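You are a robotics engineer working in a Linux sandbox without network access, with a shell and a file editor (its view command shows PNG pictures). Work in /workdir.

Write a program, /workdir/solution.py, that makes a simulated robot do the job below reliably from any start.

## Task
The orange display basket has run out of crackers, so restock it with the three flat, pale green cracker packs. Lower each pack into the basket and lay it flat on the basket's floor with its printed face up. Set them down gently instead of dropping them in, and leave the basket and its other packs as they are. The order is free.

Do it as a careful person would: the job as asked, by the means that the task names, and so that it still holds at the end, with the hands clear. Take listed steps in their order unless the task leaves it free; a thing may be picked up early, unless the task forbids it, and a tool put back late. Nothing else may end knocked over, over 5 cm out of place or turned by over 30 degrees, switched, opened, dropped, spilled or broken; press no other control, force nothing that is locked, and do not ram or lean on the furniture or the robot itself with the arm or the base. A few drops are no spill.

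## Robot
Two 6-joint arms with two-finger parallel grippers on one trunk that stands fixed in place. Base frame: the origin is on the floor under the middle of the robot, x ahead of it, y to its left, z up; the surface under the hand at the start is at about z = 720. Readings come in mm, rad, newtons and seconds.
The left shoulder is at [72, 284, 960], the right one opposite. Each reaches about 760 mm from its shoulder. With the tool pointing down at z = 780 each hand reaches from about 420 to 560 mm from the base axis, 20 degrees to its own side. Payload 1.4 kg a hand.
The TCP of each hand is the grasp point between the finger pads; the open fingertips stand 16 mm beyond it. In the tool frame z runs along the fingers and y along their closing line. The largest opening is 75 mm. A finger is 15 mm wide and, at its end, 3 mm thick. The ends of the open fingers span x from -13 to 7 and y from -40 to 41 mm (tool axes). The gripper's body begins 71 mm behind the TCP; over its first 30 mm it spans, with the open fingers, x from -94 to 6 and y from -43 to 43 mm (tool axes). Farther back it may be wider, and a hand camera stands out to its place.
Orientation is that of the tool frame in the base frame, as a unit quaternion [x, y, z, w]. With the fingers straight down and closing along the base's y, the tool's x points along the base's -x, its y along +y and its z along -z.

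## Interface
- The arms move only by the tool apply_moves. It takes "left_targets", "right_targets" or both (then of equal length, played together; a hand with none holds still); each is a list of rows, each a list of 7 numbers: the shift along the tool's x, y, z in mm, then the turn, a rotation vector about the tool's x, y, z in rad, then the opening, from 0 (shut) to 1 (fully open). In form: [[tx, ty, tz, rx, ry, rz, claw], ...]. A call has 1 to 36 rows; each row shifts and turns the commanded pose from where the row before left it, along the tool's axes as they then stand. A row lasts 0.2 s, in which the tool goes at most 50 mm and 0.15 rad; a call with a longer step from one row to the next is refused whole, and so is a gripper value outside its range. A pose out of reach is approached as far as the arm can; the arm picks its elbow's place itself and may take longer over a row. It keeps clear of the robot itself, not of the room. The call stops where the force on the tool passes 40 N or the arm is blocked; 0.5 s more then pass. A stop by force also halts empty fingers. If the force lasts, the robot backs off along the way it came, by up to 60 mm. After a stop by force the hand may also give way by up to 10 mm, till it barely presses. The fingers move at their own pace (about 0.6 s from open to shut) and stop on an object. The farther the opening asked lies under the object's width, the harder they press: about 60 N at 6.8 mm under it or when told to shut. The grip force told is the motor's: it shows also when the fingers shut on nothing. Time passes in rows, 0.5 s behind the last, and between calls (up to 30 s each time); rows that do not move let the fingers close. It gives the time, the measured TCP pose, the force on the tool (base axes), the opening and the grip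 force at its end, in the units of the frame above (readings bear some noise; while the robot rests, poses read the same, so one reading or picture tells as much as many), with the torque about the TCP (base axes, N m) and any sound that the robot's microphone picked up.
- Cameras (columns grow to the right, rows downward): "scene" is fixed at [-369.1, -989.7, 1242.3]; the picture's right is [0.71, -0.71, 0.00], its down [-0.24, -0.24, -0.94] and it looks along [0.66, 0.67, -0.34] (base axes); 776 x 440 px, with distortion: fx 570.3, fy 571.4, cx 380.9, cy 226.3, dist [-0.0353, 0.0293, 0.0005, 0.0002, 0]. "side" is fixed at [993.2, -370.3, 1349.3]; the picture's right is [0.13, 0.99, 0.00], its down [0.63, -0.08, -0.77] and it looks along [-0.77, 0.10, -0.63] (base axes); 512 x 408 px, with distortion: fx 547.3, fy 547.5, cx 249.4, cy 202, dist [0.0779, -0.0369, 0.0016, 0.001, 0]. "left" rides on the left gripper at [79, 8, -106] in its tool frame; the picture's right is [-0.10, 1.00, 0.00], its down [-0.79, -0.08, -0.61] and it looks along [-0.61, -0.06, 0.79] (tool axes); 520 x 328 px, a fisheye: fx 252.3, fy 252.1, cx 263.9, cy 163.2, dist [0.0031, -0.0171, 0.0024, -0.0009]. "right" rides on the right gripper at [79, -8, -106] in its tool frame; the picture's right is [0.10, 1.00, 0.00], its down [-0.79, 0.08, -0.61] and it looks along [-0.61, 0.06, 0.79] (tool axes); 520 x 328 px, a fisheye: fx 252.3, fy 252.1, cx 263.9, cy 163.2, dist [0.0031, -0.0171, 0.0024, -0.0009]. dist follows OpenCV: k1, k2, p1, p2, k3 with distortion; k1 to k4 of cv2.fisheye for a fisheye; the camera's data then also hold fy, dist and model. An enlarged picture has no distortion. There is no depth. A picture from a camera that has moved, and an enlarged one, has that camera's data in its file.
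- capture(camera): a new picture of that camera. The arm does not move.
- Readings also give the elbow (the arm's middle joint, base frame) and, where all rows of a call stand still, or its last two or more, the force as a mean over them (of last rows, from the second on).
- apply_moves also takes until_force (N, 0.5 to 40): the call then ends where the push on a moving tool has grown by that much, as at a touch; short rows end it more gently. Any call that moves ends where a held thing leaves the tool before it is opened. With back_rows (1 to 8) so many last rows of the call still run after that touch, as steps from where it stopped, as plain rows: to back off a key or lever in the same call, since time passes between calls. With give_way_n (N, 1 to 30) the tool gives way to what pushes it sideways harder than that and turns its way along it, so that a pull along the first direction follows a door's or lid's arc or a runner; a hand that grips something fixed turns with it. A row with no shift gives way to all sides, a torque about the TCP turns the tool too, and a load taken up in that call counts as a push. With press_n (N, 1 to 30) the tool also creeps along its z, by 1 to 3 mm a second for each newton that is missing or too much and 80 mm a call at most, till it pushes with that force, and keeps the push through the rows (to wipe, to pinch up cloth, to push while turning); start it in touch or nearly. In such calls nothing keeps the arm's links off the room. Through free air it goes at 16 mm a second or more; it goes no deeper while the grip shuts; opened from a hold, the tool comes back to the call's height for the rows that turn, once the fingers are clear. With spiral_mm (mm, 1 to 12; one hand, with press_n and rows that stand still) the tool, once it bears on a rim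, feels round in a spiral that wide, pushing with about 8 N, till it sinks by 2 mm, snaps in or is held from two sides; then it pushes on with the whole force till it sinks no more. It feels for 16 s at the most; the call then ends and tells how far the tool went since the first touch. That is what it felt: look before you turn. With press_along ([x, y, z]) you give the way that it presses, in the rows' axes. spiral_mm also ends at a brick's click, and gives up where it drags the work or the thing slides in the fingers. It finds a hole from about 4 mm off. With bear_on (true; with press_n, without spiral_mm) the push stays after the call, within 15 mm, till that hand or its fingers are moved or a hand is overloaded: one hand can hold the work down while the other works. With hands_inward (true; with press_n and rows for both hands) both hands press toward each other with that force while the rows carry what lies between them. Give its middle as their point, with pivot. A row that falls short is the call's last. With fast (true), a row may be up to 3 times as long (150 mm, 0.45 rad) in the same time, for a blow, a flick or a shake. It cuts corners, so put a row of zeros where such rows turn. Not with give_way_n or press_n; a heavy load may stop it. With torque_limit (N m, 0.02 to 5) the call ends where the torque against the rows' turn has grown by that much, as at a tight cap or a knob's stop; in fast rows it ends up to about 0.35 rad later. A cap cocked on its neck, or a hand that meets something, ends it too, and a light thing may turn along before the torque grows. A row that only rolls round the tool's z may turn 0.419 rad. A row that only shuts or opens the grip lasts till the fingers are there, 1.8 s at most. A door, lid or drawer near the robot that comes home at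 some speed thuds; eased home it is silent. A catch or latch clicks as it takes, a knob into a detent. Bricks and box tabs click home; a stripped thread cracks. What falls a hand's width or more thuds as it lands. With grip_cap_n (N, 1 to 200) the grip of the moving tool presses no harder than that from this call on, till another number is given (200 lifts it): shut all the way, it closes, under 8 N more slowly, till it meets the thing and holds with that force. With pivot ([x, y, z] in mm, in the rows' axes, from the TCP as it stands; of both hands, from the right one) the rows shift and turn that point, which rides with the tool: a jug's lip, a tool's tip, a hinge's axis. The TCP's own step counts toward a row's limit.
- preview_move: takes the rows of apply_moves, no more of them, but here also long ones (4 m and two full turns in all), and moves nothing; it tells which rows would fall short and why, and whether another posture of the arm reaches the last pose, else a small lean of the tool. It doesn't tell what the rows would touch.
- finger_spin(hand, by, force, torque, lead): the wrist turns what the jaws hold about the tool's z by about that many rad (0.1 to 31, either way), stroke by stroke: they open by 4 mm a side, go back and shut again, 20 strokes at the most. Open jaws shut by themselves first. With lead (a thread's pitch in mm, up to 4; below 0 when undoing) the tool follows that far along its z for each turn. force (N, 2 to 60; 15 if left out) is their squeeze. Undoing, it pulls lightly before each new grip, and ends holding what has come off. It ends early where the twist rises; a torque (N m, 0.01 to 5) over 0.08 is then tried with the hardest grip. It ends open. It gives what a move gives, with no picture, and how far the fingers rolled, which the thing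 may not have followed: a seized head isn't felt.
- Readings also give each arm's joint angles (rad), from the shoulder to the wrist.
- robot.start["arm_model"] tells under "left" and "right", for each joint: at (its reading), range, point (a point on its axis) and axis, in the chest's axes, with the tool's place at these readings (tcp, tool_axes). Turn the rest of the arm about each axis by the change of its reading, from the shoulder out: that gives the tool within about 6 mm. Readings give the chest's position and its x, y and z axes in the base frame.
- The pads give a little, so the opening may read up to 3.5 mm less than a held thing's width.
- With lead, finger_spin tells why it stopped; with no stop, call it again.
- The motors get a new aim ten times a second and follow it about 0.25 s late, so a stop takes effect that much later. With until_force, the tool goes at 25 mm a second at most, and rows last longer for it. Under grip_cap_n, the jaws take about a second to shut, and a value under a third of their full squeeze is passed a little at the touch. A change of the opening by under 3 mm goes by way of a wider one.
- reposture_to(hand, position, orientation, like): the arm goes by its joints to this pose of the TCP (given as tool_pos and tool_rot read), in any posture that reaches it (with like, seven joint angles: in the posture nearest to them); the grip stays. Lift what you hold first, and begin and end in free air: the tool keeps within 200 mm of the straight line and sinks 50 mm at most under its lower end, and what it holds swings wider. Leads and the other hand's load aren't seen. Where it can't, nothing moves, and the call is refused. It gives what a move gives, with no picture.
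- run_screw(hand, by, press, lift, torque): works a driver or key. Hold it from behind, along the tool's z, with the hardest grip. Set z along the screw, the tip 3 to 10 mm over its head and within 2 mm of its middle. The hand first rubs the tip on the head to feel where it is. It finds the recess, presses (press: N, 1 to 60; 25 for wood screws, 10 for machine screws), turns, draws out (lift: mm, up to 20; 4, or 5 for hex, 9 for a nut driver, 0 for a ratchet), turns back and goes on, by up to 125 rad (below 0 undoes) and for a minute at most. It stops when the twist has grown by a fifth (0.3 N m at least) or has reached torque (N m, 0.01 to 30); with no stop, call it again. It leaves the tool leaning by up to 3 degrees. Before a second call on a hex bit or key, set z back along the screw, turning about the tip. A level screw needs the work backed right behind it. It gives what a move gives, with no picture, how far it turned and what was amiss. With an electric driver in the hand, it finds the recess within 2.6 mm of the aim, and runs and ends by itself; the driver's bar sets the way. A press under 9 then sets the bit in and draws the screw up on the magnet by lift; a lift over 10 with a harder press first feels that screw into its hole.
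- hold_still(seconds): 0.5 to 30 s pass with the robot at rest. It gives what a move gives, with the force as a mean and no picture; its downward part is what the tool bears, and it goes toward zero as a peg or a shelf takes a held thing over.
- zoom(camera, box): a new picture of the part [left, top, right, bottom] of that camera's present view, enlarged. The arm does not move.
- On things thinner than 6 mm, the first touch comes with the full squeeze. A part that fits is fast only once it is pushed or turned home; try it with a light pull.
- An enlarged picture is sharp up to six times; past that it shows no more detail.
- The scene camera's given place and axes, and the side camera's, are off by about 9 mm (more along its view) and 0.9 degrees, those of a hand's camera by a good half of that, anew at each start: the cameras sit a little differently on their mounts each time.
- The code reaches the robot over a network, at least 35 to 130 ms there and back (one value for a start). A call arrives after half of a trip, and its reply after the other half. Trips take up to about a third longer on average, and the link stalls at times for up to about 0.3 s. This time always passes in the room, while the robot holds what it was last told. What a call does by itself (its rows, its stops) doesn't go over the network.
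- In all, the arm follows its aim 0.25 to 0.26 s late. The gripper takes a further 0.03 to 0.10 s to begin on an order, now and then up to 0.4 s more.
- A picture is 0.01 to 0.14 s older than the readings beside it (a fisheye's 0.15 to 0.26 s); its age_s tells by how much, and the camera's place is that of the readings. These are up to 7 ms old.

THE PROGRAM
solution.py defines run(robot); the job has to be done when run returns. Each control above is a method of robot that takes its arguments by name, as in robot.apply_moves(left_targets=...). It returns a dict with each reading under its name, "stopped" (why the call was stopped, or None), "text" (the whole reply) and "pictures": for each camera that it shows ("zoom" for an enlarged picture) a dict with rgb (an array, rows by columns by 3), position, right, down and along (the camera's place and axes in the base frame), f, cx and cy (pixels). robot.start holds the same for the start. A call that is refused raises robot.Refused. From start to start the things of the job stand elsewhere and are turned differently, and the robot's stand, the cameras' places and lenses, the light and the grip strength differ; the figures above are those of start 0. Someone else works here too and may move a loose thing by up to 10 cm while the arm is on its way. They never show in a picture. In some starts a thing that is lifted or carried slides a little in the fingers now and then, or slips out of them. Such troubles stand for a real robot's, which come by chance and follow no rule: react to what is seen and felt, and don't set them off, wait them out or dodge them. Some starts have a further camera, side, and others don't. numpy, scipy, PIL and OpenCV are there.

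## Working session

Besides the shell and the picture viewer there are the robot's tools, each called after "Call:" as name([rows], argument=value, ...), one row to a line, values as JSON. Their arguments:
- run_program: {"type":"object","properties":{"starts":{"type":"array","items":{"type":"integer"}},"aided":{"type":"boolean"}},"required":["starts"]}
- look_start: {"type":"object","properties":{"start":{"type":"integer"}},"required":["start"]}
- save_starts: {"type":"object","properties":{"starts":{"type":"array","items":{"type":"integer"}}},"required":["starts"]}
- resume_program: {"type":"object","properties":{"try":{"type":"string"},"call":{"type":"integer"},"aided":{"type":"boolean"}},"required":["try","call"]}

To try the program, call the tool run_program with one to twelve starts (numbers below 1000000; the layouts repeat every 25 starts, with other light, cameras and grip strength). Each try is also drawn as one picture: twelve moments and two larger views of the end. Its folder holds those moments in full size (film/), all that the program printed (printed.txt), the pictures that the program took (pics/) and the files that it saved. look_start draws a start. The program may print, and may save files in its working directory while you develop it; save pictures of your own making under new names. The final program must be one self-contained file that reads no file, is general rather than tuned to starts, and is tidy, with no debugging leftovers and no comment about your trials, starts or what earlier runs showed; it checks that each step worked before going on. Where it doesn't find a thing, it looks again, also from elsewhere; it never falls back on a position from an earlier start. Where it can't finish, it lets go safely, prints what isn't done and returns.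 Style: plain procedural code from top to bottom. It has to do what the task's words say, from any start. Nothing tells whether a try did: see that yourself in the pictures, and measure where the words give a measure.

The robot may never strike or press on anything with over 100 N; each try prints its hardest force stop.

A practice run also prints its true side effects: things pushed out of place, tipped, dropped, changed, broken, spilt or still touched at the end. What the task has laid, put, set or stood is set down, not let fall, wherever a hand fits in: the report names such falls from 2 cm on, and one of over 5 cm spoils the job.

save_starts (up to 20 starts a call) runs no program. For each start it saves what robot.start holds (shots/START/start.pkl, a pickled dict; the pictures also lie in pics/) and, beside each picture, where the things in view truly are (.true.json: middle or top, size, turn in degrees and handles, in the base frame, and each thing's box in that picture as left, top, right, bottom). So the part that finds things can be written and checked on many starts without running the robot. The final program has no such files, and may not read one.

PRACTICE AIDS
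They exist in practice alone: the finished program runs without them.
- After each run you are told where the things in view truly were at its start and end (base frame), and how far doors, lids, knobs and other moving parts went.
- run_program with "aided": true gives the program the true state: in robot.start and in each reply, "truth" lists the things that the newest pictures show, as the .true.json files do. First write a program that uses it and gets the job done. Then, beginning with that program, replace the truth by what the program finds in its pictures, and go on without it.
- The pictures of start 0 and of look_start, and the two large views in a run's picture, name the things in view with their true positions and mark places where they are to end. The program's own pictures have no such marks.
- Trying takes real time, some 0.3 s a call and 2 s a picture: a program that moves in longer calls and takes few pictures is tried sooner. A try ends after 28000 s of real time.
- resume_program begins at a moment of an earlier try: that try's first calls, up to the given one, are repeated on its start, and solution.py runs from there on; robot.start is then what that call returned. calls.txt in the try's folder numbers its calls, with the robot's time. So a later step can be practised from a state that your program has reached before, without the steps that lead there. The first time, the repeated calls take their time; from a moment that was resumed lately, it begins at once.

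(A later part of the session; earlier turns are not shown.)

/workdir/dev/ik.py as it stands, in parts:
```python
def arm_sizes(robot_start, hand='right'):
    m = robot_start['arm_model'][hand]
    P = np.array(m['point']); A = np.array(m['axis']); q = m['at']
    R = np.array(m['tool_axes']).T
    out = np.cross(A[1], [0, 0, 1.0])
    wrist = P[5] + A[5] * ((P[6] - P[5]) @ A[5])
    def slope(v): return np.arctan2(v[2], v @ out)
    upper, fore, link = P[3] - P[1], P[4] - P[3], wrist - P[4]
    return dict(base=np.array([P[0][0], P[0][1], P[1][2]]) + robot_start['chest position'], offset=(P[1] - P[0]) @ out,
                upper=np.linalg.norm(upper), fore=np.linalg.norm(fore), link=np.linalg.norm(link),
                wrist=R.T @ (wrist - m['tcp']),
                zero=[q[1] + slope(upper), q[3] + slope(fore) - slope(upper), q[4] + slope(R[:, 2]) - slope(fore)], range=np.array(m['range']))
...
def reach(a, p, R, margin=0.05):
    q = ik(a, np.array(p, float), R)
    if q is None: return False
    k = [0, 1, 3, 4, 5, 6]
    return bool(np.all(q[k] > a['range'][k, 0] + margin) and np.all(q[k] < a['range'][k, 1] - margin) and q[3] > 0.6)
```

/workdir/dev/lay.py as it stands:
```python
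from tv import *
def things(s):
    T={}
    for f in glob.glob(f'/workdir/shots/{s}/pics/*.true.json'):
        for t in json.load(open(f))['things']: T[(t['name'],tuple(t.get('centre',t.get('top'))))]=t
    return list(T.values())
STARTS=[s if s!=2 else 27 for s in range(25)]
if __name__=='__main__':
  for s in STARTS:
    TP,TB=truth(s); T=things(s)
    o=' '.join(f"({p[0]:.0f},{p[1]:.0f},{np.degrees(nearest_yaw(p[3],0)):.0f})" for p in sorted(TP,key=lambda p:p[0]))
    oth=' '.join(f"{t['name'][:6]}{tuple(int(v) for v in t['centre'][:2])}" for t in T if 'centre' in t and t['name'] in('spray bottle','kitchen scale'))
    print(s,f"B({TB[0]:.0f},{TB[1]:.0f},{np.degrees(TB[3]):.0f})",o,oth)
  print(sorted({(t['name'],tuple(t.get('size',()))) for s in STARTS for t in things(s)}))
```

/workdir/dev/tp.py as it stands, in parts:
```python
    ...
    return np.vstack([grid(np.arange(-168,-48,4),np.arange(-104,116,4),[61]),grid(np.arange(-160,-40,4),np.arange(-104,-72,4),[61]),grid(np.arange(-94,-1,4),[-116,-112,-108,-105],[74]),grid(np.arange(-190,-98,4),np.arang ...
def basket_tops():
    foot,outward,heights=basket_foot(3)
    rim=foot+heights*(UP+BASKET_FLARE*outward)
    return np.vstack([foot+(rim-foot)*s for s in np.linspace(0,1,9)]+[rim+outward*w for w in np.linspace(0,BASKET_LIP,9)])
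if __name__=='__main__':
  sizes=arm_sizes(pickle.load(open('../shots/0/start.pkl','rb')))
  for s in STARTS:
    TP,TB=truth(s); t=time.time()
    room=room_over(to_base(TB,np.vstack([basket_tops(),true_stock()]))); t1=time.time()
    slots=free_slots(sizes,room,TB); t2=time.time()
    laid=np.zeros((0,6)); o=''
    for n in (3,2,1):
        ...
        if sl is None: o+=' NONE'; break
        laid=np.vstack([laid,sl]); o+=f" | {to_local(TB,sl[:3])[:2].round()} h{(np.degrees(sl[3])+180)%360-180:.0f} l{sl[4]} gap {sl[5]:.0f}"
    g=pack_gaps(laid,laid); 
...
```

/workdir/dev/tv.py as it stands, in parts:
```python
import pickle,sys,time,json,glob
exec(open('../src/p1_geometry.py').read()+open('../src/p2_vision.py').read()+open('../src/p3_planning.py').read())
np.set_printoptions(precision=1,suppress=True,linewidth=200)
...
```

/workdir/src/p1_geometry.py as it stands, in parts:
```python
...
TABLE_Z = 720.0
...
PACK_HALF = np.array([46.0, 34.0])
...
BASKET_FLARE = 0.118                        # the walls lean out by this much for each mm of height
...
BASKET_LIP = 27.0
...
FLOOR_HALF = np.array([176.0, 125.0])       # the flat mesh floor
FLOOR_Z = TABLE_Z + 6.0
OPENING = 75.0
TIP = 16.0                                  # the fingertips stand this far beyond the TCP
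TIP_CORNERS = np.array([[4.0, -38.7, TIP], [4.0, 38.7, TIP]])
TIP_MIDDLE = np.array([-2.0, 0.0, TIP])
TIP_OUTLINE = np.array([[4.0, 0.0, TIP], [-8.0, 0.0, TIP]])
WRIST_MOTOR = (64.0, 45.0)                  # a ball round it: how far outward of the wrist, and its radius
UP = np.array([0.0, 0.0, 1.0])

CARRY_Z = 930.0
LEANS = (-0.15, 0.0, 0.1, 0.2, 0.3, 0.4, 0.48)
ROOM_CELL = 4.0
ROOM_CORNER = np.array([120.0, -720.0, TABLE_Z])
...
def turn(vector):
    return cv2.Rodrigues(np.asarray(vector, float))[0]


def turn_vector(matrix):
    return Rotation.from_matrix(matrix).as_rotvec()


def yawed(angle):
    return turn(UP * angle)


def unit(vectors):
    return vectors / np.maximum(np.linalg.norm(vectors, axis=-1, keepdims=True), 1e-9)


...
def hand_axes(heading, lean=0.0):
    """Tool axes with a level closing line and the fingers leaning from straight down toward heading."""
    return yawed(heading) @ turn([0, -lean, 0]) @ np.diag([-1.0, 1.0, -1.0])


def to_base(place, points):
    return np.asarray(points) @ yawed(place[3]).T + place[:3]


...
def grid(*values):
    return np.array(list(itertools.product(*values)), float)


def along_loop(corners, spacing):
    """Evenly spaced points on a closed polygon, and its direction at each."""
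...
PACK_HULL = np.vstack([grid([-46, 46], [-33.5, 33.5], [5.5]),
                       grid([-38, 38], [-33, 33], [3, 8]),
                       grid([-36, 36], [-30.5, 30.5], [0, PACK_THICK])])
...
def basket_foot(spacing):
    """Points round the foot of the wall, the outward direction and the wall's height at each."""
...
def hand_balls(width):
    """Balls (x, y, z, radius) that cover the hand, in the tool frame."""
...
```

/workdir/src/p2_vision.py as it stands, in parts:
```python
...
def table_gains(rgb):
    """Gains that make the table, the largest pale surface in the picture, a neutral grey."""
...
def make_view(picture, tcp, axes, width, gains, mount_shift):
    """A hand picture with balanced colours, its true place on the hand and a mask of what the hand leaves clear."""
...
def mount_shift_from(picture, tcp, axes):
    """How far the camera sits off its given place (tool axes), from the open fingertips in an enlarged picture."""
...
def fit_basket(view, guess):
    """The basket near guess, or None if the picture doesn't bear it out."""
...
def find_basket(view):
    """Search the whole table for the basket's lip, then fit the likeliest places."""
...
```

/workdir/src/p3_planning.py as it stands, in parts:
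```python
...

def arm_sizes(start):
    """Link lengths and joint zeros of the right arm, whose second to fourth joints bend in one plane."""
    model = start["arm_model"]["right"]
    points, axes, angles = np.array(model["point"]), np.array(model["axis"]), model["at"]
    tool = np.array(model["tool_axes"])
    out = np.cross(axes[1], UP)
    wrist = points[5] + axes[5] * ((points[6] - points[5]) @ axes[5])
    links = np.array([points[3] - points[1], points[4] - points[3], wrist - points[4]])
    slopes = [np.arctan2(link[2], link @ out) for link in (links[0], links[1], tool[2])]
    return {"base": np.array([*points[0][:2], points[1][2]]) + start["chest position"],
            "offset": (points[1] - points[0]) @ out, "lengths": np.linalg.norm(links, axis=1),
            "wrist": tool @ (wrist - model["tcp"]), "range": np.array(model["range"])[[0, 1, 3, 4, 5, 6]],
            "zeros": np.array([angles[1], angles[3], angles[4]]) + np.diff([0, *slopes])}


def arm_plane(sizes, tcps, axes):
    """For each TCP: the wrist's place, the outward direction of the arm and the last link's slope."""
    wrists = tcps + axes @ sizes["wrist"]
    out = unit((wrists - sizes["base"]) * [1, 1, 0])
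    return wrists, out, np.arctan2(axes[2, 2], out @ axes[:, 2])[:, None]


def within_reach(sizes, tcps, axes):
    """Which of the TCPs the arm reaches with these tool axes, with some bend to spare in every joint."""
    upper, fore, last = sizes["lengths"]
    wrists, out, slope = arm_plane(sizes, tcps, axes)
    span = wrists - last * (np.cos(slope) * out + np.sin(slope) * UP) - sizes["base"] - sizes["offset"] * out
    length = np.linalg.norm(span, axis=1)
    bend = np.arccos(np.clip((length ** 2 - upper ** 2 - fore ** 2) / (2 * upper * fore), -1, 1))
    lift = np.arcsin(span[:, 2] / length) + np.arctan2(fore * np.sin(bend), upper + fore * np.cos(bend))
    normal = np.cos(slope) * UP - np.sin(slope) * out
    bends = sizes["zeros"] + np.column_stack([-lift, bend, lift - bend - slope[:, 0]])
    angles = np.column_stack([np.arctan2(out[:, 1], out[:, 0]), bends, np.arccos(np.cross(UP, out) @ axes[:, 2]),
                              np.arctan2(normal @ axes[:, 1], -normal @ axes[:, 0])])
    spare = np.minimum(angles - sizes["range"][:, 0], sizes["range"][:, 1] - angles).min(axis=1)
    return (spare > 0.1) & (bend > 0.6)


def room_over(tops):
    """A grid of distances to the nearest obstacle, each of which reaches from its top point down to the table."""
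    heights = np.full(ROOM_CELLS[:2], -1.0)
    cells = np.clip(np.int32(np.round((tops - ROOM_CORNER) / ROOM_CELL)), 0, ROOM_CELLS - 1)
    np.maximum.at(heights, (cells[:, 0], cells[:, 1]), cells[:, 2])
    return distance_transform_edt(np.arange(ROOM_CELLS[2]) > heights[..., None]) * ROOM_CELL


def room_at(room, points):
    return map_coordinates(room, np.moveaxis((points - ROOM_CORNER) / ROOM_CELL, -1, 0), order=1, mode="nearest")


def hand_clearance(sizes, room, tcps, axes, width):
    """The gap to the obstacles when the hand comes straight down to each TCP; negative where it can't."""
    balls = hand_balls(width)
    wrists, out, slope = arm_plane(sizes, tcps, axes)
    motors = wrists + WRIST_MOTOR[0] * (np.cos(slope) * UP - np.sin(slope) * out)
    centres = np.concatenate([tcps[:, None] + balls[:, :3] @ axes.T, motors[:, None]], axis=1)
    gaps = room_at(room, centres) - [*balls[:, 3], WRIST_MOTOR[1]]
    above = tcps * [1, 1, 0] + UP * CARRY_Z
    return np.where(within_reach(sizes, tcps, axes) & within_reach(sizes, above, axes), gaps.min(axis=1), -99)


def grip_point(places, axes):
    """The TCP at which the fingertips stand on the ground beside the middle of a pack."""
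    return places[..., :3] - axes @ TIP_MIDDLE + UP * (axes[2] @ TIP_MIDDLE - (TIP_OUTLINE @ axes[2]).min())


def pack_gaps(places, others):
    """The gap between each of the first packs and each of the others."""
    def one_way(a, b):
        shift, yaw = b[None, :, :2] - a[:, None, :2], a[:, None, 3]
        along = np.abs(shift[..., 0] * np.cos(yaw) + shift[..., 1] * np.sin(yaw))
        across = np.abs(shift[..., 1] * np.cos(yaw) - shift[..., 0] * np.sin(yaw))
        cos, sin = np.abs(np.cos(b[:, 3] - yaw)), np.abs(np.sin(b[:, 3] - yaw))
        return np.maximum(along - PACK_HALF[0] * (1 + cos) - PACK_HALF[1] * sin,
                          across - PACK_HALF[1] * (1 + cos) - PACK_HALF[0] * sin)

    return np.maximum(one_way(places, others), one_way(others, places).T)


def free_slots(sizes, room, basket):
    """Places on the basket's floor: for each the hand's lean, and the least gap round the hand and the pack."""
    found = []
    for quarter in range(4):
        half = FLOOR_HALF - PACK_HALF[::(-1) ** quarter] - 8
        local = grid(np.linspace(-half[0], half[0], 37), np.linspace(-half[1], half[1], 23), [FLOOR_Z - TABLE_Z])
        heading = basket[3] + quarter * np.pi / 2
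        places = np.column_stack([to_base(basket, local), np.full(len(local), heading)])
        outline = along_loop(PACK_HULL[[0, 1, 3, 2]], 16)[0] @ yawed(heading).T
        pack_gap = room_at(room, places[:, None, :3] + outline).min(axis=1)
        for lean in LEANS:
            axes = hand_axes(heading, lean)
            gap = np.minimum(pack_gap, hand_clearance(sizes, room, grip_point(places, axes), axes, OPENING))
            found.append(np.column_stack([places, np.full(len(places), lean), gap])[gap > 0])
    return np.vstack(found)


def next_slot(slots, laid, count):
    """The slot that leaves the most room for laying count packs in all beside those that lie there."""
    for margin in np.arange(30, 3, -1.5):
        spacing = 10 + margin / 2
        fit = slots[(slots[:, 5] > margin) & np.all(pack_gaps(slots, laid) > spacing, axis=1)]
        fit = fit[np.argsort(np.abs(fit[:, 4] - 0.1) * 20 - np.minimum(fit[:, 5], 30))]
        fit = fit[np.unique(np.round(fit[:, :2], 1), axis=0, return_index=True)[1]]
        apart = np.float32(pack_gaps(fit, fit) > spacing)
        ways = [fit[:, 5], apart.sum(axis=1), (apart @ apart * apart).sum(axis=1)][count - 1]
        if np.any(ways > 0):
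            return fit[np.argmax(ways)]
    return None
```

```bash
cd /workdir/dev && cat > t6.py <<'E'
from tp import *
exec(open('ik.py').read().replace('def arm_sizes','def arm_sizes0'))
st=pickle.load(open('../shots/0/start.pkl','rb')); sizes=arm_sizes(st); a=arm_sizes0(st); print(sizes,a)
for lean in (0,.15,.3,.48,.7):
    R=hand_axes(0,lean); o=''
    for z in (740,930):
        P=grid(np.arange(100,900,5),[-300],[z]); ok=within_reach(sizes,P,R); ok0=np.array([reach(a,p,R) for p in P])
        o+=f" {P[ok,0].min()-60} {P[ok,0].max()-60} ({P[ok0,0].min()-60} {P[ok0,0].max()-60})"
    print(lean,o)
E
python3 t6.py
```

```text
{'base': array([  60.1, -299.9,  960.1]), 'offset': np.float64(20.00197000000001), 'lengths': array([264. , 252.2,  74. ]), 'wrist': array([ -44. ,    0. , -166.3]), 'range': array([[-2.6,  3. ],
       [-1.5,  2.1],
       [ 0. ,  3.1],
       [-1.5,  1.5],
       [ 0. ,  3.1],
       [-2.1,  2.1]]), 'zeros': array([ 1.6,  0.2, -0.2])} {'base': array([  60.1, -299.9,  960.1]), 'offset': np.float64(20.00197000000001), 'upper': np.float64(263.9957007225686), 'fore': np.float64(252.2114390744401), 'link': np.float64(73.99902458759442), 'wrist': array([ -44. ,    0. , -166.3]), 'zero': [np.float64(1.5708044294313093), np.float64(0.24017871709812932), np.float64(-0.2402848986877884)], 'range': array([[-2.6,  3. ],
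       [-1.5,  2.1],
       [ 0. ,  0. ],
       [ 0. ,  3.1],
       [-1.5,  1.5],
       [ 0. ,  3.1],
       [-2.1,  2.1]])}
0  85.0 465.0 (75.0 480.0) 40.0 415.0 (40.0 425.0)
0.15  120.0 505.0 (110.0 515.0) 40.0 455.0 (40.0 470.0)
0.3  160.0 540.0 (145.0 555.0) 40.0 490.0 (40.0 510.0)
0.48  205.0 585.0 (190.0 595.0) 40.0 540.0 (40.0 555.0)
0.7  255.0 630.0 (240.0 645.0) 75.0 595.0 (75.0 615.0)<string>:20: RuntimeWarning: invalid value encountered in arccos
<string>:21: RuntimeWarning: invalid value encountered in arccos
```

```bash
cd /workdir && python3 - <<'E'
s=open('src/p3_planning.py').read()
a=s.index('def arm_plane'); b=s.index('def room_over')
s=s[:a]+'''def arm_plane(sizes, tcps, axes):
    """For each TCP: the arm's outward direction, the last link's slope and normal, and the span of the two long links."""
    wrists = tcps + axes @ sizes["wrist"] - sizes["base"]
    out = unit(wrists * [1, 1, 0])
    slope = np.arctan2(axes[2, 2], out @ axes[:, 2])[..., None]
    span = wrists - sizes["lengths"][2] * (np.cos(slope) * out + np.sin(slope) * UP) - sizes["offset"] * out
    return out, slope, np.cos(slope) * UP - np.sin(slope) * out, span


def pulled_in(sizes, tcps, axes, spare=LEAST_STRETCH):
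    """The TCPs, each drawn toward the shoulder as far as it lies beyond the arm's reach."""
    out, _, _, span = arm_plane(sizes, tcps, axes)
    farthest = np.sqrt(np.maximum((sizes["lengths"][:2].sum() - spare) ** 2 - span[..., 2] ** 2, 0))
    return tcps - out * np.maximum(np.sum(span * out, axis=-1) - farthest, 0)[..., None]


def within_reach(sizes, tcps, axes):
    """Which of the TCPs the arm reaches with these tool axes, with some travel to spare in every joint."""
    upper, fore, _ = sizes["lengths"]
    out, slope, normal, span = arm_plane(sizes, tcps, axes)
    length = np.linalg.norm(span, axis=1)
    bend = np.arccos(np.clip((length ** 2 - upper ** 2 - fore ** 2) / (2 * upper * fore), -1, 1))
    lift = np.arcsin(span[:, 2] / length) + np.arctan2(fore * np.sin(bend), upper + fore * np.cos(bend))
    bends = sizes["zeros"] + np.column_stack([-lift, bend, lift - bend - slope[:, 0]])
    angles = np.column_stack([np.arctan2(out[:, 1], out[:, 0]), bends, np.arccos(np.cross(UP, out) @ axes[:, 2]),
                              np.arctan2(normal @ axes[:, 1], -normal @ axes[:, 0])])
    spare = np.minimum(angles - sizes["range"][:, 0], sizes["range"][:, 1] - angles).min(axis=1)
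    return (spare > 0.1) & (length < upper + fore - SPARE_STRETCH)


'''+s[b:]
a=s.index('def hand_clearance'); b=s.index('def pack_gaps')
s=s[:a]+'''def hand_clearance(sizes, room, tcps, axes, width):
    """The least gap to the obstacles while the hand comes down to each TCP; negative where it can't."""
    balls = hand_balls(width)
    gaps = np.where(within_reach(sizes, tcps, axes), 99.0, -99.0)
    for height in (0, 50, 100, 150):
        clear = gaps > 0
        way = pulled_in(sizes, tcps[clear] + UP * height, axes)
        motors = way + axes @ sizes["wrist"] + WRIST_MOTOR[0] * arm_plane(sizes, way, axes)[2]
        centres = np.concatenate([way[:, None] + balls[:, :3] @ axes.T, motors[:, None]], axis=1)
        gaps[clear] = np.minimum(gaps[clear], np.min(room_at(room, centres) - [*balls[:, 3], WRIST_MOTOR[1]], axis=1))
    return gaps


def grip_point(places, axes, ahead):
    """The TCP at which the fingertips stand level with a pack's underside, so far ahead of its middle."""
    forward = np.cross(axes[:, 1], UP)
    lowest = (TIP_OUTLINE @ axes[2]).min()
    return places[..., :3] + ahead * forward - axes @ TIP_OUTLINE.mean(axis=0) * [1, 1, 0] - UP * lowest


'''+s[b:]
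a=s.index('def free_slots')
s=s[:a]+'''def free_slots(sizes, room, basket):
    """Ways to lay a pack on the basket's floor: rows of place, lean, grip ahead of the middle and least gap."""
    found = []
    for quarter in range(4):
        half = FLOOR_HALF - PACK_HALF[::(-1) ** quarter] - 6
        local = grid(np.linspace(-half[0], half[0], 45), np.linspace(-half[1], half[1], 25), [FLOOR_Z - TABLE_Z])
        heading = basket[3] + quarter * np.pi / 2
        places = np.column_stack([to_base(basket, local), np.full(len(local), heading)])
        outline = along_loop(PACK_HULL[[0, 1, 3, 2]], 16)[0] @ yawed(heading).T
        pack_gap = room_at(room, places[:, None, :3] + outline).min(axis=1)
        places, pack_gap = places[pack_gap > 0], pack_gap[pack_gap > 0]
        for lean, ahead in itertools.product(LEANS, GRIPS_AHEAD):
            axes = hand_axes(heading, lean)
            gap = np.minimum(pack_gap, hand_clearance(sizes, room, grip_point(places, axes, ahead), axes, OPENING))
            found.append(np.column_stack([places, np.tile([lean, ahead], (len(places), 1)), gap])[gap > 0])
    return np.vstack(found)


def next_slot(slots, laid, count):
    """The slot that leaves the most room for laying count packs in all beside those that lie there."""
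    worth = slots[:, 6] - 8 * np.abs(slots[:, 4] - 0.15) - 0.1 * np.abs(slots[:, 5])
    slots, worth = slots[np.argsort(-worth)], -np.sort(-worth)
    best = np.unique(np.round(slots[:, :2], 1), axis=0, return_index=True)[1]
    slots, worth = slots[best], worth[best]
    for margin in np.arange(30, 0, -1.0):
        spacing = 10 + margin / 2
        fit = slots[(worth > margin) & np.all(pack_gaps(slots, laid) > spacing, axis=1)]
        apart = np.float32(pack_gaps(fit, fit) > spacing)
        ways = [fit[:, 6], apart.sum(axis=1), (apart @ apart * apart).sum(axis=1)][count - 1]
        if np.any(ways > 0):
            return fit[np.argmax(ways)]
    return None
'''
open('src/p3_planning.py','w').write(s)
s=open('src/p1_geometry.py').read()
s=s.replace('LEANS = (-0.15, 0.0, 0.1, 0.2, 0.3, 0.4, 0.48)\n','LEANS = (0.0, 0.1, 0.2, 0.3, 0.4, 0.5)\nGRIPS_AHEAD = (0.0, -20.0, 20.0)\nSPARE_STRETCH = 12.0\nLEAST_STRETCH = 6.0\n')
open('src/p1_geometry.py','w').write(s)
E
cd dev; sed -i 's/np.zeros((0,6))/np.zeros((0,7))/; s/l{sl\[4\]} gap {sl\[5\]:.0f}/l{sl[4]} a{sl[5]:.0f} gap {sl[6]:.0f}/' tp.py; python3 tp.py
```

```text
0 [449. -70.] -90  | [11. 57.] h90 l0.2 a0 gap 19 | [111.  73.] h0 l0.4 a0 gap 22 | [ 80. -49.] h0 l0.0 a20 gap 51 [20.  25.3 29.7] 0.2 0.9 0.4
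1 [ 507. -106.] 179  | [ 25. -36.] h89 l0.2 a-20 gap 22 | [111. -73.] h89 l0.4 a0 gap 22 | [34. 71.] h-1 l0.2 a0 gap 26 [18.5 27.3 63.8] 0.1 0.5 0.2
27 [ 450. -118.] 0  | [19. 55.] h90 l0.1 a0 gap 15 | [118.  42.] h0 l0.4 a0 gap 21 | [ 79. -57.] h0 l0.2 a-20 gap 37 [19.8 31.4 31.2] 0.2 1.1 0.4
3 [407. -57.] 178  | [ 25. -36.] h88 l0.2 a-20 gap 21 | [111. -73.] h88 l0.4 a0 gap 22 | [34. 71.] h-2 l0.2 a0 gap 26 [18.5 27.3 63.8] 0.1 0.5 0.1
4 [ 521. -103.] 171  | [ 25. -36.] h81 l0.2 a-20 gap 21 | [111. -73.] h81 l0.3 a-20 gap 23 | [34. 71.] h-9 l0.2 a0 gap 26 [18.5 27.3 63.8] 0.2 0.5 0.1
5 [449. -70.] -90  | [11. 57.] h90 l0.2 a0 gap 19 | [111.  73.] h0 l0.4 a0 gap 22 | [ 80. -49.] h0 l0.0 a20 gap 51 [20.  25.3 29.7] 0.1 1.0 0.4
6 [470. -81.] 4  | [ 19. -30.] h94 l0.1 a0 gap 15 | [118. -21.] h4 l0.3 a-20 gap 20 | [39. 71.] h4 l0.2 a0 gap 26 [19.8 21.2 24.1] 0.2 0.4 0.3
7 [528. -81.] -174  | [ 25. -43.] h-84 l0.1 a0 gap 18 | [111. -73.] h96 l0.4 a0 gap 22 | [28. 64.] h6 l0.2 a0 gap 30 [18.5 26.3 56.7] 0.1 0.6 0.2
8 [413. -99.] -3  | [19. 30.] h87 l0.2 a0 gap 16 | [118.  71.] h-3 l0.3 a-20 gap 20 | [ 85. -71.] h-3 l0.2 a-20 gap 26 [19.8 21.2 73.7] 0.1 0.6 0.4
9 [499. -70.] -90  | [11. 50.] h90 l0.3 a0 gap 19 | [111.  73.] h0 l0.4 a0 gap 22 | [ 79. -50.] h-90 l0.1 a-20 gap 47 [20.  31.2 42.6] 0.2 0.8 0.3
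10 [474. -99.] -9  | [19. 49.] h81 l0.1 a0 gap 16 | [118.  28.] h-9 l0.4 a0 gap 19 | [ 90. -64.] h-9 l0.2 a-20 gap 33 [19.8 32.4 24.1] 0.1 0.4 0.3
11 [549. -70.] -90  | [ 11. -28.] h-90 l0.0 a0 gap 19 | [111. -73.] h0 l0.1 a0 gap 23 | [93. 73.] h0 l0.5 a0 gap 30 [20.  21.3 54. ] 0.2 0.5 0.3
12 [526. -98.] 177  | [ 25. -36.] h87 l0.3 a0 gap 19 | [111. -73.] h87 l0.4 a0 gap 23 | [34. 71.] h-3 l0.2 a0 gap 26 [18.5 27.3 63.8] 0.1 0.5 0.2
13 [413. -84.] -6  | [19. 55.] h84 l0.2 a0 gap 16 | [118.  71.] h-6 l0.3 a-20 gap 21 | [ 90. -57.] h-6 l0.2 a-20 gap 37 [19.8 31.4 59.5] 0.1 0.6 0.4
14 [535. -78.] 177  | [ 25. -43.] h87 l0.3 a0 gap 18 | [111. -73.] h87 l0.3 a-20 gap 23 | [28. 64.] h-3 l0.2 a0 gap 30 [18.5 26.3 56.7] 0.2 0.4 0.1
15 [501. -92.] -174  | [111.  73.] h-84 l0.4 a0 gap 22 | [25. 73.] h-84 l0.2 a-20 gap 20 | [ 80. -49.] h-84 l0.0 a20 gap 50 [18.5 29.7 29.7] 0.1 0.6 0.2
16 [ 489. -109.] 1  | [ 19. -30.] h91 l0.1 a0 gap 17 | [118. -21.] h1 l0.3 a-20 gap 21 | [23. 71.] h1 l0.2 a0 gap 26 [19.8 21.2 24.1] 0.1 0.5 0.3
17 [449. -70.] -90  | [11. 57.] h90 l0.2 a0 gap 19 | [111.  73.] h0 l0.4 a0 gap 22 | [ 80. -49.] h0 l0.0 a20 gap 51 [20.  25.3 29.7] 0.2 1.1 0.4
18 [449. -70.] -90  | [11. 57.] h90 l0.2 a0 gap 19 | [111.  73.] h0 l0.4 a0 gap 22 | [ 80. -49.] h0 l0.0 a20 gap 51 [20.  25.3 29.7] 0.1 1.1 0.4
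19 [ 494. -100.] 1  | [ 19. -43.] h91 l0.1 a0 gap 15 | [118. -57.] h1 l0.4 a0 gap 20 | [45. 64.] h1 l0.2 a-20 gap 33 [19.8 26.3 52.4] 0.2 0.4 0.2
20 [472. -78.] -4  | [ 19. -43.] h86 l0.1 a0 gap 15 | [118. -71.] h-4 l0.3 a-20 gap 20 | [28. 64.] h-4 l0.2 a0 gap 31 [19.8 26.3 66.6] 0.2 0.5 0.3
21 [ 529. -111.] 6  | [ 62. -85.] h6 l0.3 a0 gap 11 | [11. 85.] h6 l0.3 a0 gap 12 | [34.  0.] h6 l0.2 a-20 gap 37 [102.  17.  17.] 0.2 0.3 0.1
22 [449. -70.] -90  | [11. 57.] h90 l0.2 a0 gap 19 | [111.  73.] h0 l0.4 a0 gap 22 | [ 80. -49.] h0 l0.0 a20 gap 51 [20.  25.3 29.7] 0.2 1.1 0.4
23 [ 474. -111.] 2  | [19. 36.] h92 l0.1 a0 gap 17 | [118.  14.] h2 l0.3 a-20 gap 21 | [ 85. -78.] h2 l0.2 a0 gap 19 [19.8 34.4 24.1] 0.1 0.5 0.3
24 [519. -73.] 179  | [ 25. -36.] h89 l0.3 a0 gap 21 | [111. -73.] h89 l0.5 a0 gap 23 | [28. 71.] h-1 l0.2 a0 gap 26 [18.5 27.3 63.8] 0.2 0.5 0.2
```

```bash
cd /workdir && cut -c1-170 runs/004_start6/printed.txt | head -70
```

```text
go t 1.0 pos [271.8   1.  999.8] err [-1.9  2.2 -0.2] rot [-0.23 -0.23 -0.12] F [-2.5, 5.0, -4.1] w 75.2 0.2 None
go t 2.8 pos [ 331.8  200.1 1019. ] err [ 1.8  0.1 -1. ] rot [ 0.45 -0.09  0.19] F [7.1, -5.2, 3.1] w 75.2 0.1 None
go t 5.0 pos [ 408.9 -461.6  924.4] err [-1.1  1.4 -0.6] rot [-0.17 -0.43  0.67] F [-7.3, 4.0, -2.6] w 75.0 0.2 None
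go t 6.4 pos [ 413.7 -464.4  800.8] err [ 3.7 -1.4  5.8] rot [-0.39 -0.96  0.67] F [-0.4, 1.0, 3.0] w 75.0 0.1 None
[160, 0, 370, 200] (520, 520, 3) 493.2 256.7 423.8
go t 7.8 pos [ 413.8 -464.1  764.9] err [ 3.8 -1.1  4.9] rot [-0.3  -0.74  0.46] F [5.0, -2.9, 0.2] w 75.0 0.0 None
[160, 20, 370, 230] (520, 520, 3) 516.0 256.7 363.1
[180, 100, 240, 160] (520, 520, 3) 1939.9 694.7 530.5
[300, 110, 360, 170] (520, 520, 3) 1939.9 -274.5 451.0
go t 8.8 pos [ 406.6 -461.4  760.6] err [0.4 0.5 0.6] rot [0.   0.   0.42] F [3.4, -1.1, -0.1] w 75.0 0.0 None
go t 9.5 pos [ 408.5 -462.6  761.7] err [-1.1  0.9  1.7] rot [-0.09 -0.21  0.31] F [-5.1, 3.2, 1.3] w 75.0 0.1 None
go t 10.3 pos [ 411.1 -463.2  763.2] err [0.  0.7 3.2] rot [-0.17 -0.43  0.42] F [-4.1, 2.5, 1.2] w 75.0 0.0 None
down t 11.5 pos [ 410.8 -463.1  758.9] err [-0.3  0.8  3.9] rot [-0.13 -0.32  0.31] F [-1.6, 0.9, 1.1] w 75.0 0.1 None
down t 12.6 pos [ 410.9 -463.6  753.9] err [-0.2  0.3  3.9] rot [-0.09 -0.21  0.31] F [-1.9, 0.9, 1.1] w 75.0 0.0 None
down t 13.8 pos [ 411.1 -463.4  749.6] err [0.  0.5 4.6] rot [-0.09 -0.21  0.31] F [-2.6, 1.3, 1.3] w 75.0 0.0 None
down t 14.9 pos [ 411.3 -463.4  743.3] err [0.2 0.5 3.3] rot [-0.09 -0.21  0.31] F [-3.1, 1.1, 1.9] w 75.0 0.1 None
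[160, 20, 370, 230] (520, 520, 3) 516.0 256.7 363.1
down t 16.2 pos [ 413.6 -464.3  740. ] err [ 2.5 -0.4  5. ] rot [-0.26 -0.64  0.42] F [-0.5, 0.1, 1.3] w 75.0 0.1 None
[160, 20, 370, 230] (520, 520, 3) 516.0 256.7 363.1
down t 17.5 pos [ 413.5 -464.5  736.8] err [ 2.4 -0.6  6.8] rot [-0.26 -0.64  0.31] F [-2.5, 1.0, 3.9] w 74.9 0.1 None
[160, 20, 370, 230] (520, 520, 3) 516.0 256.7 363.1
down t 18.7 pos [ 413.5 -464.5  736.4] err [ 2.4 -0.6 11.4] rot [-0.26 -0.64  0.31] F [-2.7, 1.3, 5.0] w 74.9 0.1 None
[160, 20, 370, 230] (520, 520, 3) 516.0 256.7 363.1
down t 20.0 pos [ 413.7 -464.2  736.2] err [ 2.6 -0.3 16.2] rot [-0.15 -0.68  0.46] F [-3.6, 2.7, 8.3] w 74.9 0.0 None
[160, 20, 370, 230] (520, 520, 3) 516.0 256.7 363.1
down t 21.3 pos [ 413.6 -464.3  735.8] err [ 2.5 -0.4 20.8] rot [-0.15 -0.68  0.31] F [-5.2, 2.0, 9.8] w 74.7 0.1 None
[160, 20, 370, 230] (520, 520, 3) 516.0 256.7 363.1
up t 22.7 pos [ 413.7 -464.3  736.2] err [ 2.6 -0.4 13.2] rot [-0.15 -0.68  0.31] F [-4.5, 2.2, 7.1] w 74.9 0.0 None
close t 24.5 pos [ 415.  -463.2  736.1] err [ 3.9  0.7 13.1] rot [ 0.17 -0.81  0.21] F [-0.8, 1.8, 7.0] w 67.0 14.5 None
[160, 20, 370, 230] (520, 520, 3) 516.0 256.7 363.1
lift t 26.8 pos [ 406.9 -460.9  774.6] err [-4.2  3.  -8.4] rot [ 0.85  0.89 -0.05] F [-0.3, 0.5, -3.2] w 67.0 14.3 None
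[160, 20, 370, 230] (520, 520, 3) 516.0 256.7 363.1
lower t 28.3 pos [ 411.6 -462.9  772.3] err [ 0.5  1.  69.3] rot [ 0.28 -0.24 -0.05] F [1.0, -0.3, -0.1] w 67.0 14.2 stopped in row 4 (right hand): the force on the tool 
time: 28.3
left_tool_pos: [331.0, 200.3, 1018.8]
left_tool_rot: [0.198, 0.98, 0.003, 0.0]
left_force: [0.2, 0.2, -0.7]
left_ft_torque: [-0.01, -0.01, 0.0]
left_width: 75.2
left_grasp_force: 0.1
left_joint angles: [0.363, 0.248, 0.0, 1.391, 1.504, 1.578, -0.035]
left_elbow: [141.4, 269.1, 1212.8]
right_tool_pos: [411.6, -462.9, 772.3]
right_tool_rot: [0.375, 0.927, 0.003, 0.001]
right_force: [1.0, -0.3, -0.1]
right_ft_torque: [0.03, -0.04, 0.02]
right_width: 67.0
right_grasp_force: 14.2
right_joint angles: [-0.469, 0.815, 0.0, 1.531, 0.794, 1.564, 0.298]
right_elbow: [248.4, -400.0, 1144.0]
right joints allow a turn about the tool's z of: [1.745, -2.443]
chest position: [-0.1, 0.1, 960.2]
chest axes: [[1.0, 0.0, 0.0], [0.0, 1.0, 0.0], [0.0, 0.0, 1.0]]
stopped in row 4 (right hand): the force on the tool changed by as much as was asked; the commanded pose now lies on the row's line, as far along as the tool got
still t 29.1 pos [ 411.2 -462.9  772.4] err [ 0.1  1.  69.4] rot [ 0.32 -0.13 -0.05] F [-2.5, 2.0, -0.8] w 67.0 14.5 None
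open t 30.3 pos [ 411.8 -463.2  772.5] err [ 0.7  0.7 69.5] rot [ 0.06 -0.15 -0.05] F [1.3, -0.6, 0.5] w 74.9 0.0 None
lift t 32.4 pos [ 409.3 -461.5  846. ] err [-1.8  2.4 63. ] rot [ 0.56  0.76 -0.05] F [-0.2, 1.5, -3.0] w 74.9 0.1 None
```

```bash
cd /workdir && cat > src/p4_motion.py <<'E'


# ---------------------------------------------------------------- moving and looking

def take_hand(robot, side):
    """The state of one hand: where it is (tcp, axes), where it is told to be (aim, aim_axes) and its grip."""
    hand = {"robot": robot, "side": side, "claw": 1.0, "sizes": arm_sizes(robot.start, side),
            "gains": np.ones(3), "mount_shift": np.zeros(3)}
    read(hand, robot.start)
    hand["aim"], hand["aim_axes"] = hand["tcp"], hand["axes"]
    return hand


def read(hand, reply):
    hand["tcp"] = np.array(reply[hand["side"] + "_tool_pos"], float)
    hand["axes"] = Rotation.from_quat(reply[hand["side"] + "_tool_rot"]).as_matrix()
    hand["width"] = reply[hand["side"] + "_width"]


def follow(hand, poses, step=35.0, rest=1, **options):
    """Lead the aim through poses, pairs of TCP and axes. Tells whether the arm went without being stopped."""
    rows = []
    for tcp, axes in poses:
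        shift, spin = tcp - hand["aim"], turn_vector(hand["aim_axes"].T @ axes)
        count = int(max(np.linalg.norm(shift) / step, np.linalg.norm(spin) / 0.14)) + 1
        for row in range(count):
            now = hand["aim_axes"] @ turn(spin * row / count)
            rows.append(np.concatenate([shift @ now / count, spin / count, [hand["claw"]]]).tolist())
        hand["aim"], hand["aim_axes"] = tcp, axes
    rows += [[0.0] * 6 + [hand["claw"]]] * rest
    for first in range(0, len(rows), 36):
        reply = hand["robot"].apply_moves(**{hand["side"] + "_targets": rows[first:first + 36]}, **options)
        read(hand, reply)
        if reply["stopped"]:
            print("The arm was stopped:", reply["stopped"])
            hand["aim"], hand["aim_axes"] = hand["tcp"], hand["axes"]
            return False
    return True


def steer(hand, tcp, axes, step=20.0):
    """Move the aim by as much as the measured TCP is off, which makes up for the joints' sag and friction."""
    return follow(hand, [(hand["aim"] + tcp - hand["tcp"], axes)], step)


def set_claw(hand, opening):
    hand["claw"] = opening / OPENING
    follow(hand, [], rest=2, grip_cap_n=GRIP_FORCE)


def rise(hand, height, step=25.0):
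    """Go up to that height, as straight as the arm's reach allows."""
    heights = np.linspace(hand["aim"][2], max(height, hand["aim"][2]), 5)[1:]
    way = pulled_in(hand["sizes"], grid(hand["aim"][:1], hand["aim"][1:2], heights), hand["aim_axes"])
    return follow(hand, [(tcp, hand["aim_axes"]) for tcp in way], step)


def travel(hand, tcp, axes):
    """Go to a pose above the basket's rim, turning the hand by way of straight ahead."""
    if hand["aim"][2] < CARRY_Z - 1 and not rise(hand, CARRY_Z):
        return False
    swing = heading_of(axes) - heading_of(hand["aim_axes"])
    bow = turn_vector((yawed(swing) @ hand["aim_axes"]).T @ axes)
    count = int(max(np.linalg.norm(tcp - hand["aim"]) / 30, (abs(swing) + np.linalg.norm(bow)) / 0.13)) + 1
    poses = []
    for share in np.linspace(0, 1, count + 1)[1:]:
        between = yawed(swing * share) @ hand["aim_axes"] @ turn(bow * share)
        poses.append((pulled_in(hand["sizes"], hand["aim"] + (tcp - hand["aim"]) * share, between), between))
    return follow(hand, poses, rest=2)


def enlarged(hand):
    """An enlarged picture of the fingertips and what lies between them."""
    lens = hand["robot"].start["pictures"][hand["side"]]
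    half = 0.42 * lens["f"]
    box = [int(value) for value in (lens["cx"] - half, 0, lens["cx"] + half, 2 * half)]
    return hand["robot"].zoom(camera=hand["side"], box=box)["pictures"]["zoom"]


def look(hand):
    picture = hand["robot"].capture(camera=hand["side"])["pictures"][hand["side"]]
    return make_view(picture, hand["tcp"], hand["axes"], hand["width"], hand["gains"], hand["mount_shift"])
E
python3 - <<'E'
s=open('/workdir/src/p3_planning.py').read()
s=s.replace('def arm_sizes(start):','def arm_sizes(start, side):').replace('["arm_model"]["right"]','["arm_model"][side]').replace('of the right arm,','of an arm,')
s=s.replace('def room_over(tops):','''def basket_tops():
    """Points on the basket's walls and lip."""
    foot, outward, heights = basket_foot(3)
    rim = foot + heights * (UP + BASKET_FLARE * outward)
    shares = np.linspace(0, 1, 9)[:, None, None]
    return np.vstack([*(foot + shares * (rim - foot)), *(rim + shares * BASKET_LIP * outward)])


def room_over(tops):''')
open('/workdir/src/p3_planning.py','w').write(s)
s=open('/workdir/src/p1_geometry.py').read()
s=s.replace('def to_base(','''def heading_of(axes):
    return np.arctan2(-axes[0, 1], axes[1, 1])


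def to_base(''').replace('CARRY_Z = 930.0','GRIP_FORCE = 16.0\nCARRY_Z = 935.0').replace('TIP_MIDDLE = np.array([-2.0, 0.0, TIP])\n','')
open('/workdir/src/p1_geometry.py','w').write(s)
E
sed -i "s/'rb')))/'rb')),'right')/" dev/tp.py
cat > dev/logwrap.py <<'E'


import pickle, time
np.set_printoptions(precision=1, suppress=True, linewidth=200)
class _Rec:
    def __init__(s, r): s._r = r; s.start = r.start; s.Refused = r.Refused; s.log = [('start', {}, dict(r.start))]; s.t = 0
    def __getattr__(s, n):
        f = getattr(s._r, n)
        def g(**k):
            r = f(**k); s.log.append((n, k, dict(r))); s.t = r.get('time', s.t); return r
        return g
_run = run
_R = []
def dbg(*a):
    print(f'[{len(_R[0].log) - 1} {_R[0].t:.0f}s]', *[round(float(x), 2) if isinstance(x, (float, np.floating)) else x for x in a])
def keep(tag, x):
    _R[0].kept.append((tag, len(_R[0].log) - 1, x))
def run(robot):
    r = _Rec(robot); r.kept = []; _R[:] = [r]
    try:
        _run(r)
    finally:
        pickle.dump((r.log, r.kept), open('log.pkl', 'wb'))
E
cat > dev/e4.py <<'E'
def run(robot):
    left = take_hand(robot, 'left')
    rise(left, 1000)
    travel(left, np.array([300., 300, 1000]), hand_axes(0))
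    hand = take_hand(robot, 'right')
    for i, (p, l) in enumerate([((320, -440, 1000), 0), ((440, -440, 980), .15)]):
        travel(hand, np.array(p, float), hand_axes(0, l))
        v = look(hand); keep('table', None)
        sh = mount_shift_from(enlarged(hand), hand['tcp'], hand['axes']); keep('tips', sh)
        if sh is not None: hand['mount_shift'] = sh
        dbg(sh)
    hand['gains'] = table_gains(v['rgb']); keep('cal', (hand['gains'], hand['mount_shift']))
    travel(hand, np.array([400., -100, 980]), hand_axes(0, .1))
    f = find_basket(look(hand)); keep('basket', f)
    if f is None: return
    dbg(f['place'], f['overlap'])
    for h in (1.4, -1.1, 0.3):
        p = f['place'][:3] * [1, 1, 0] + yawed(h) @ [-70, 0, 965]
        travel(hand, p, hand_axes(h, 0))
        g = fit_basket(look(hand), f['place']); keep('basket', g)
        dbg(hand['tcp'], hand['tcp'] - hand['aim'], g and g['place'], g and g['overlap'])
E
cat src/p[1-4]*.py dev/e4.py dev/logwrap.py > solution.py
```

```text
(no output)
```

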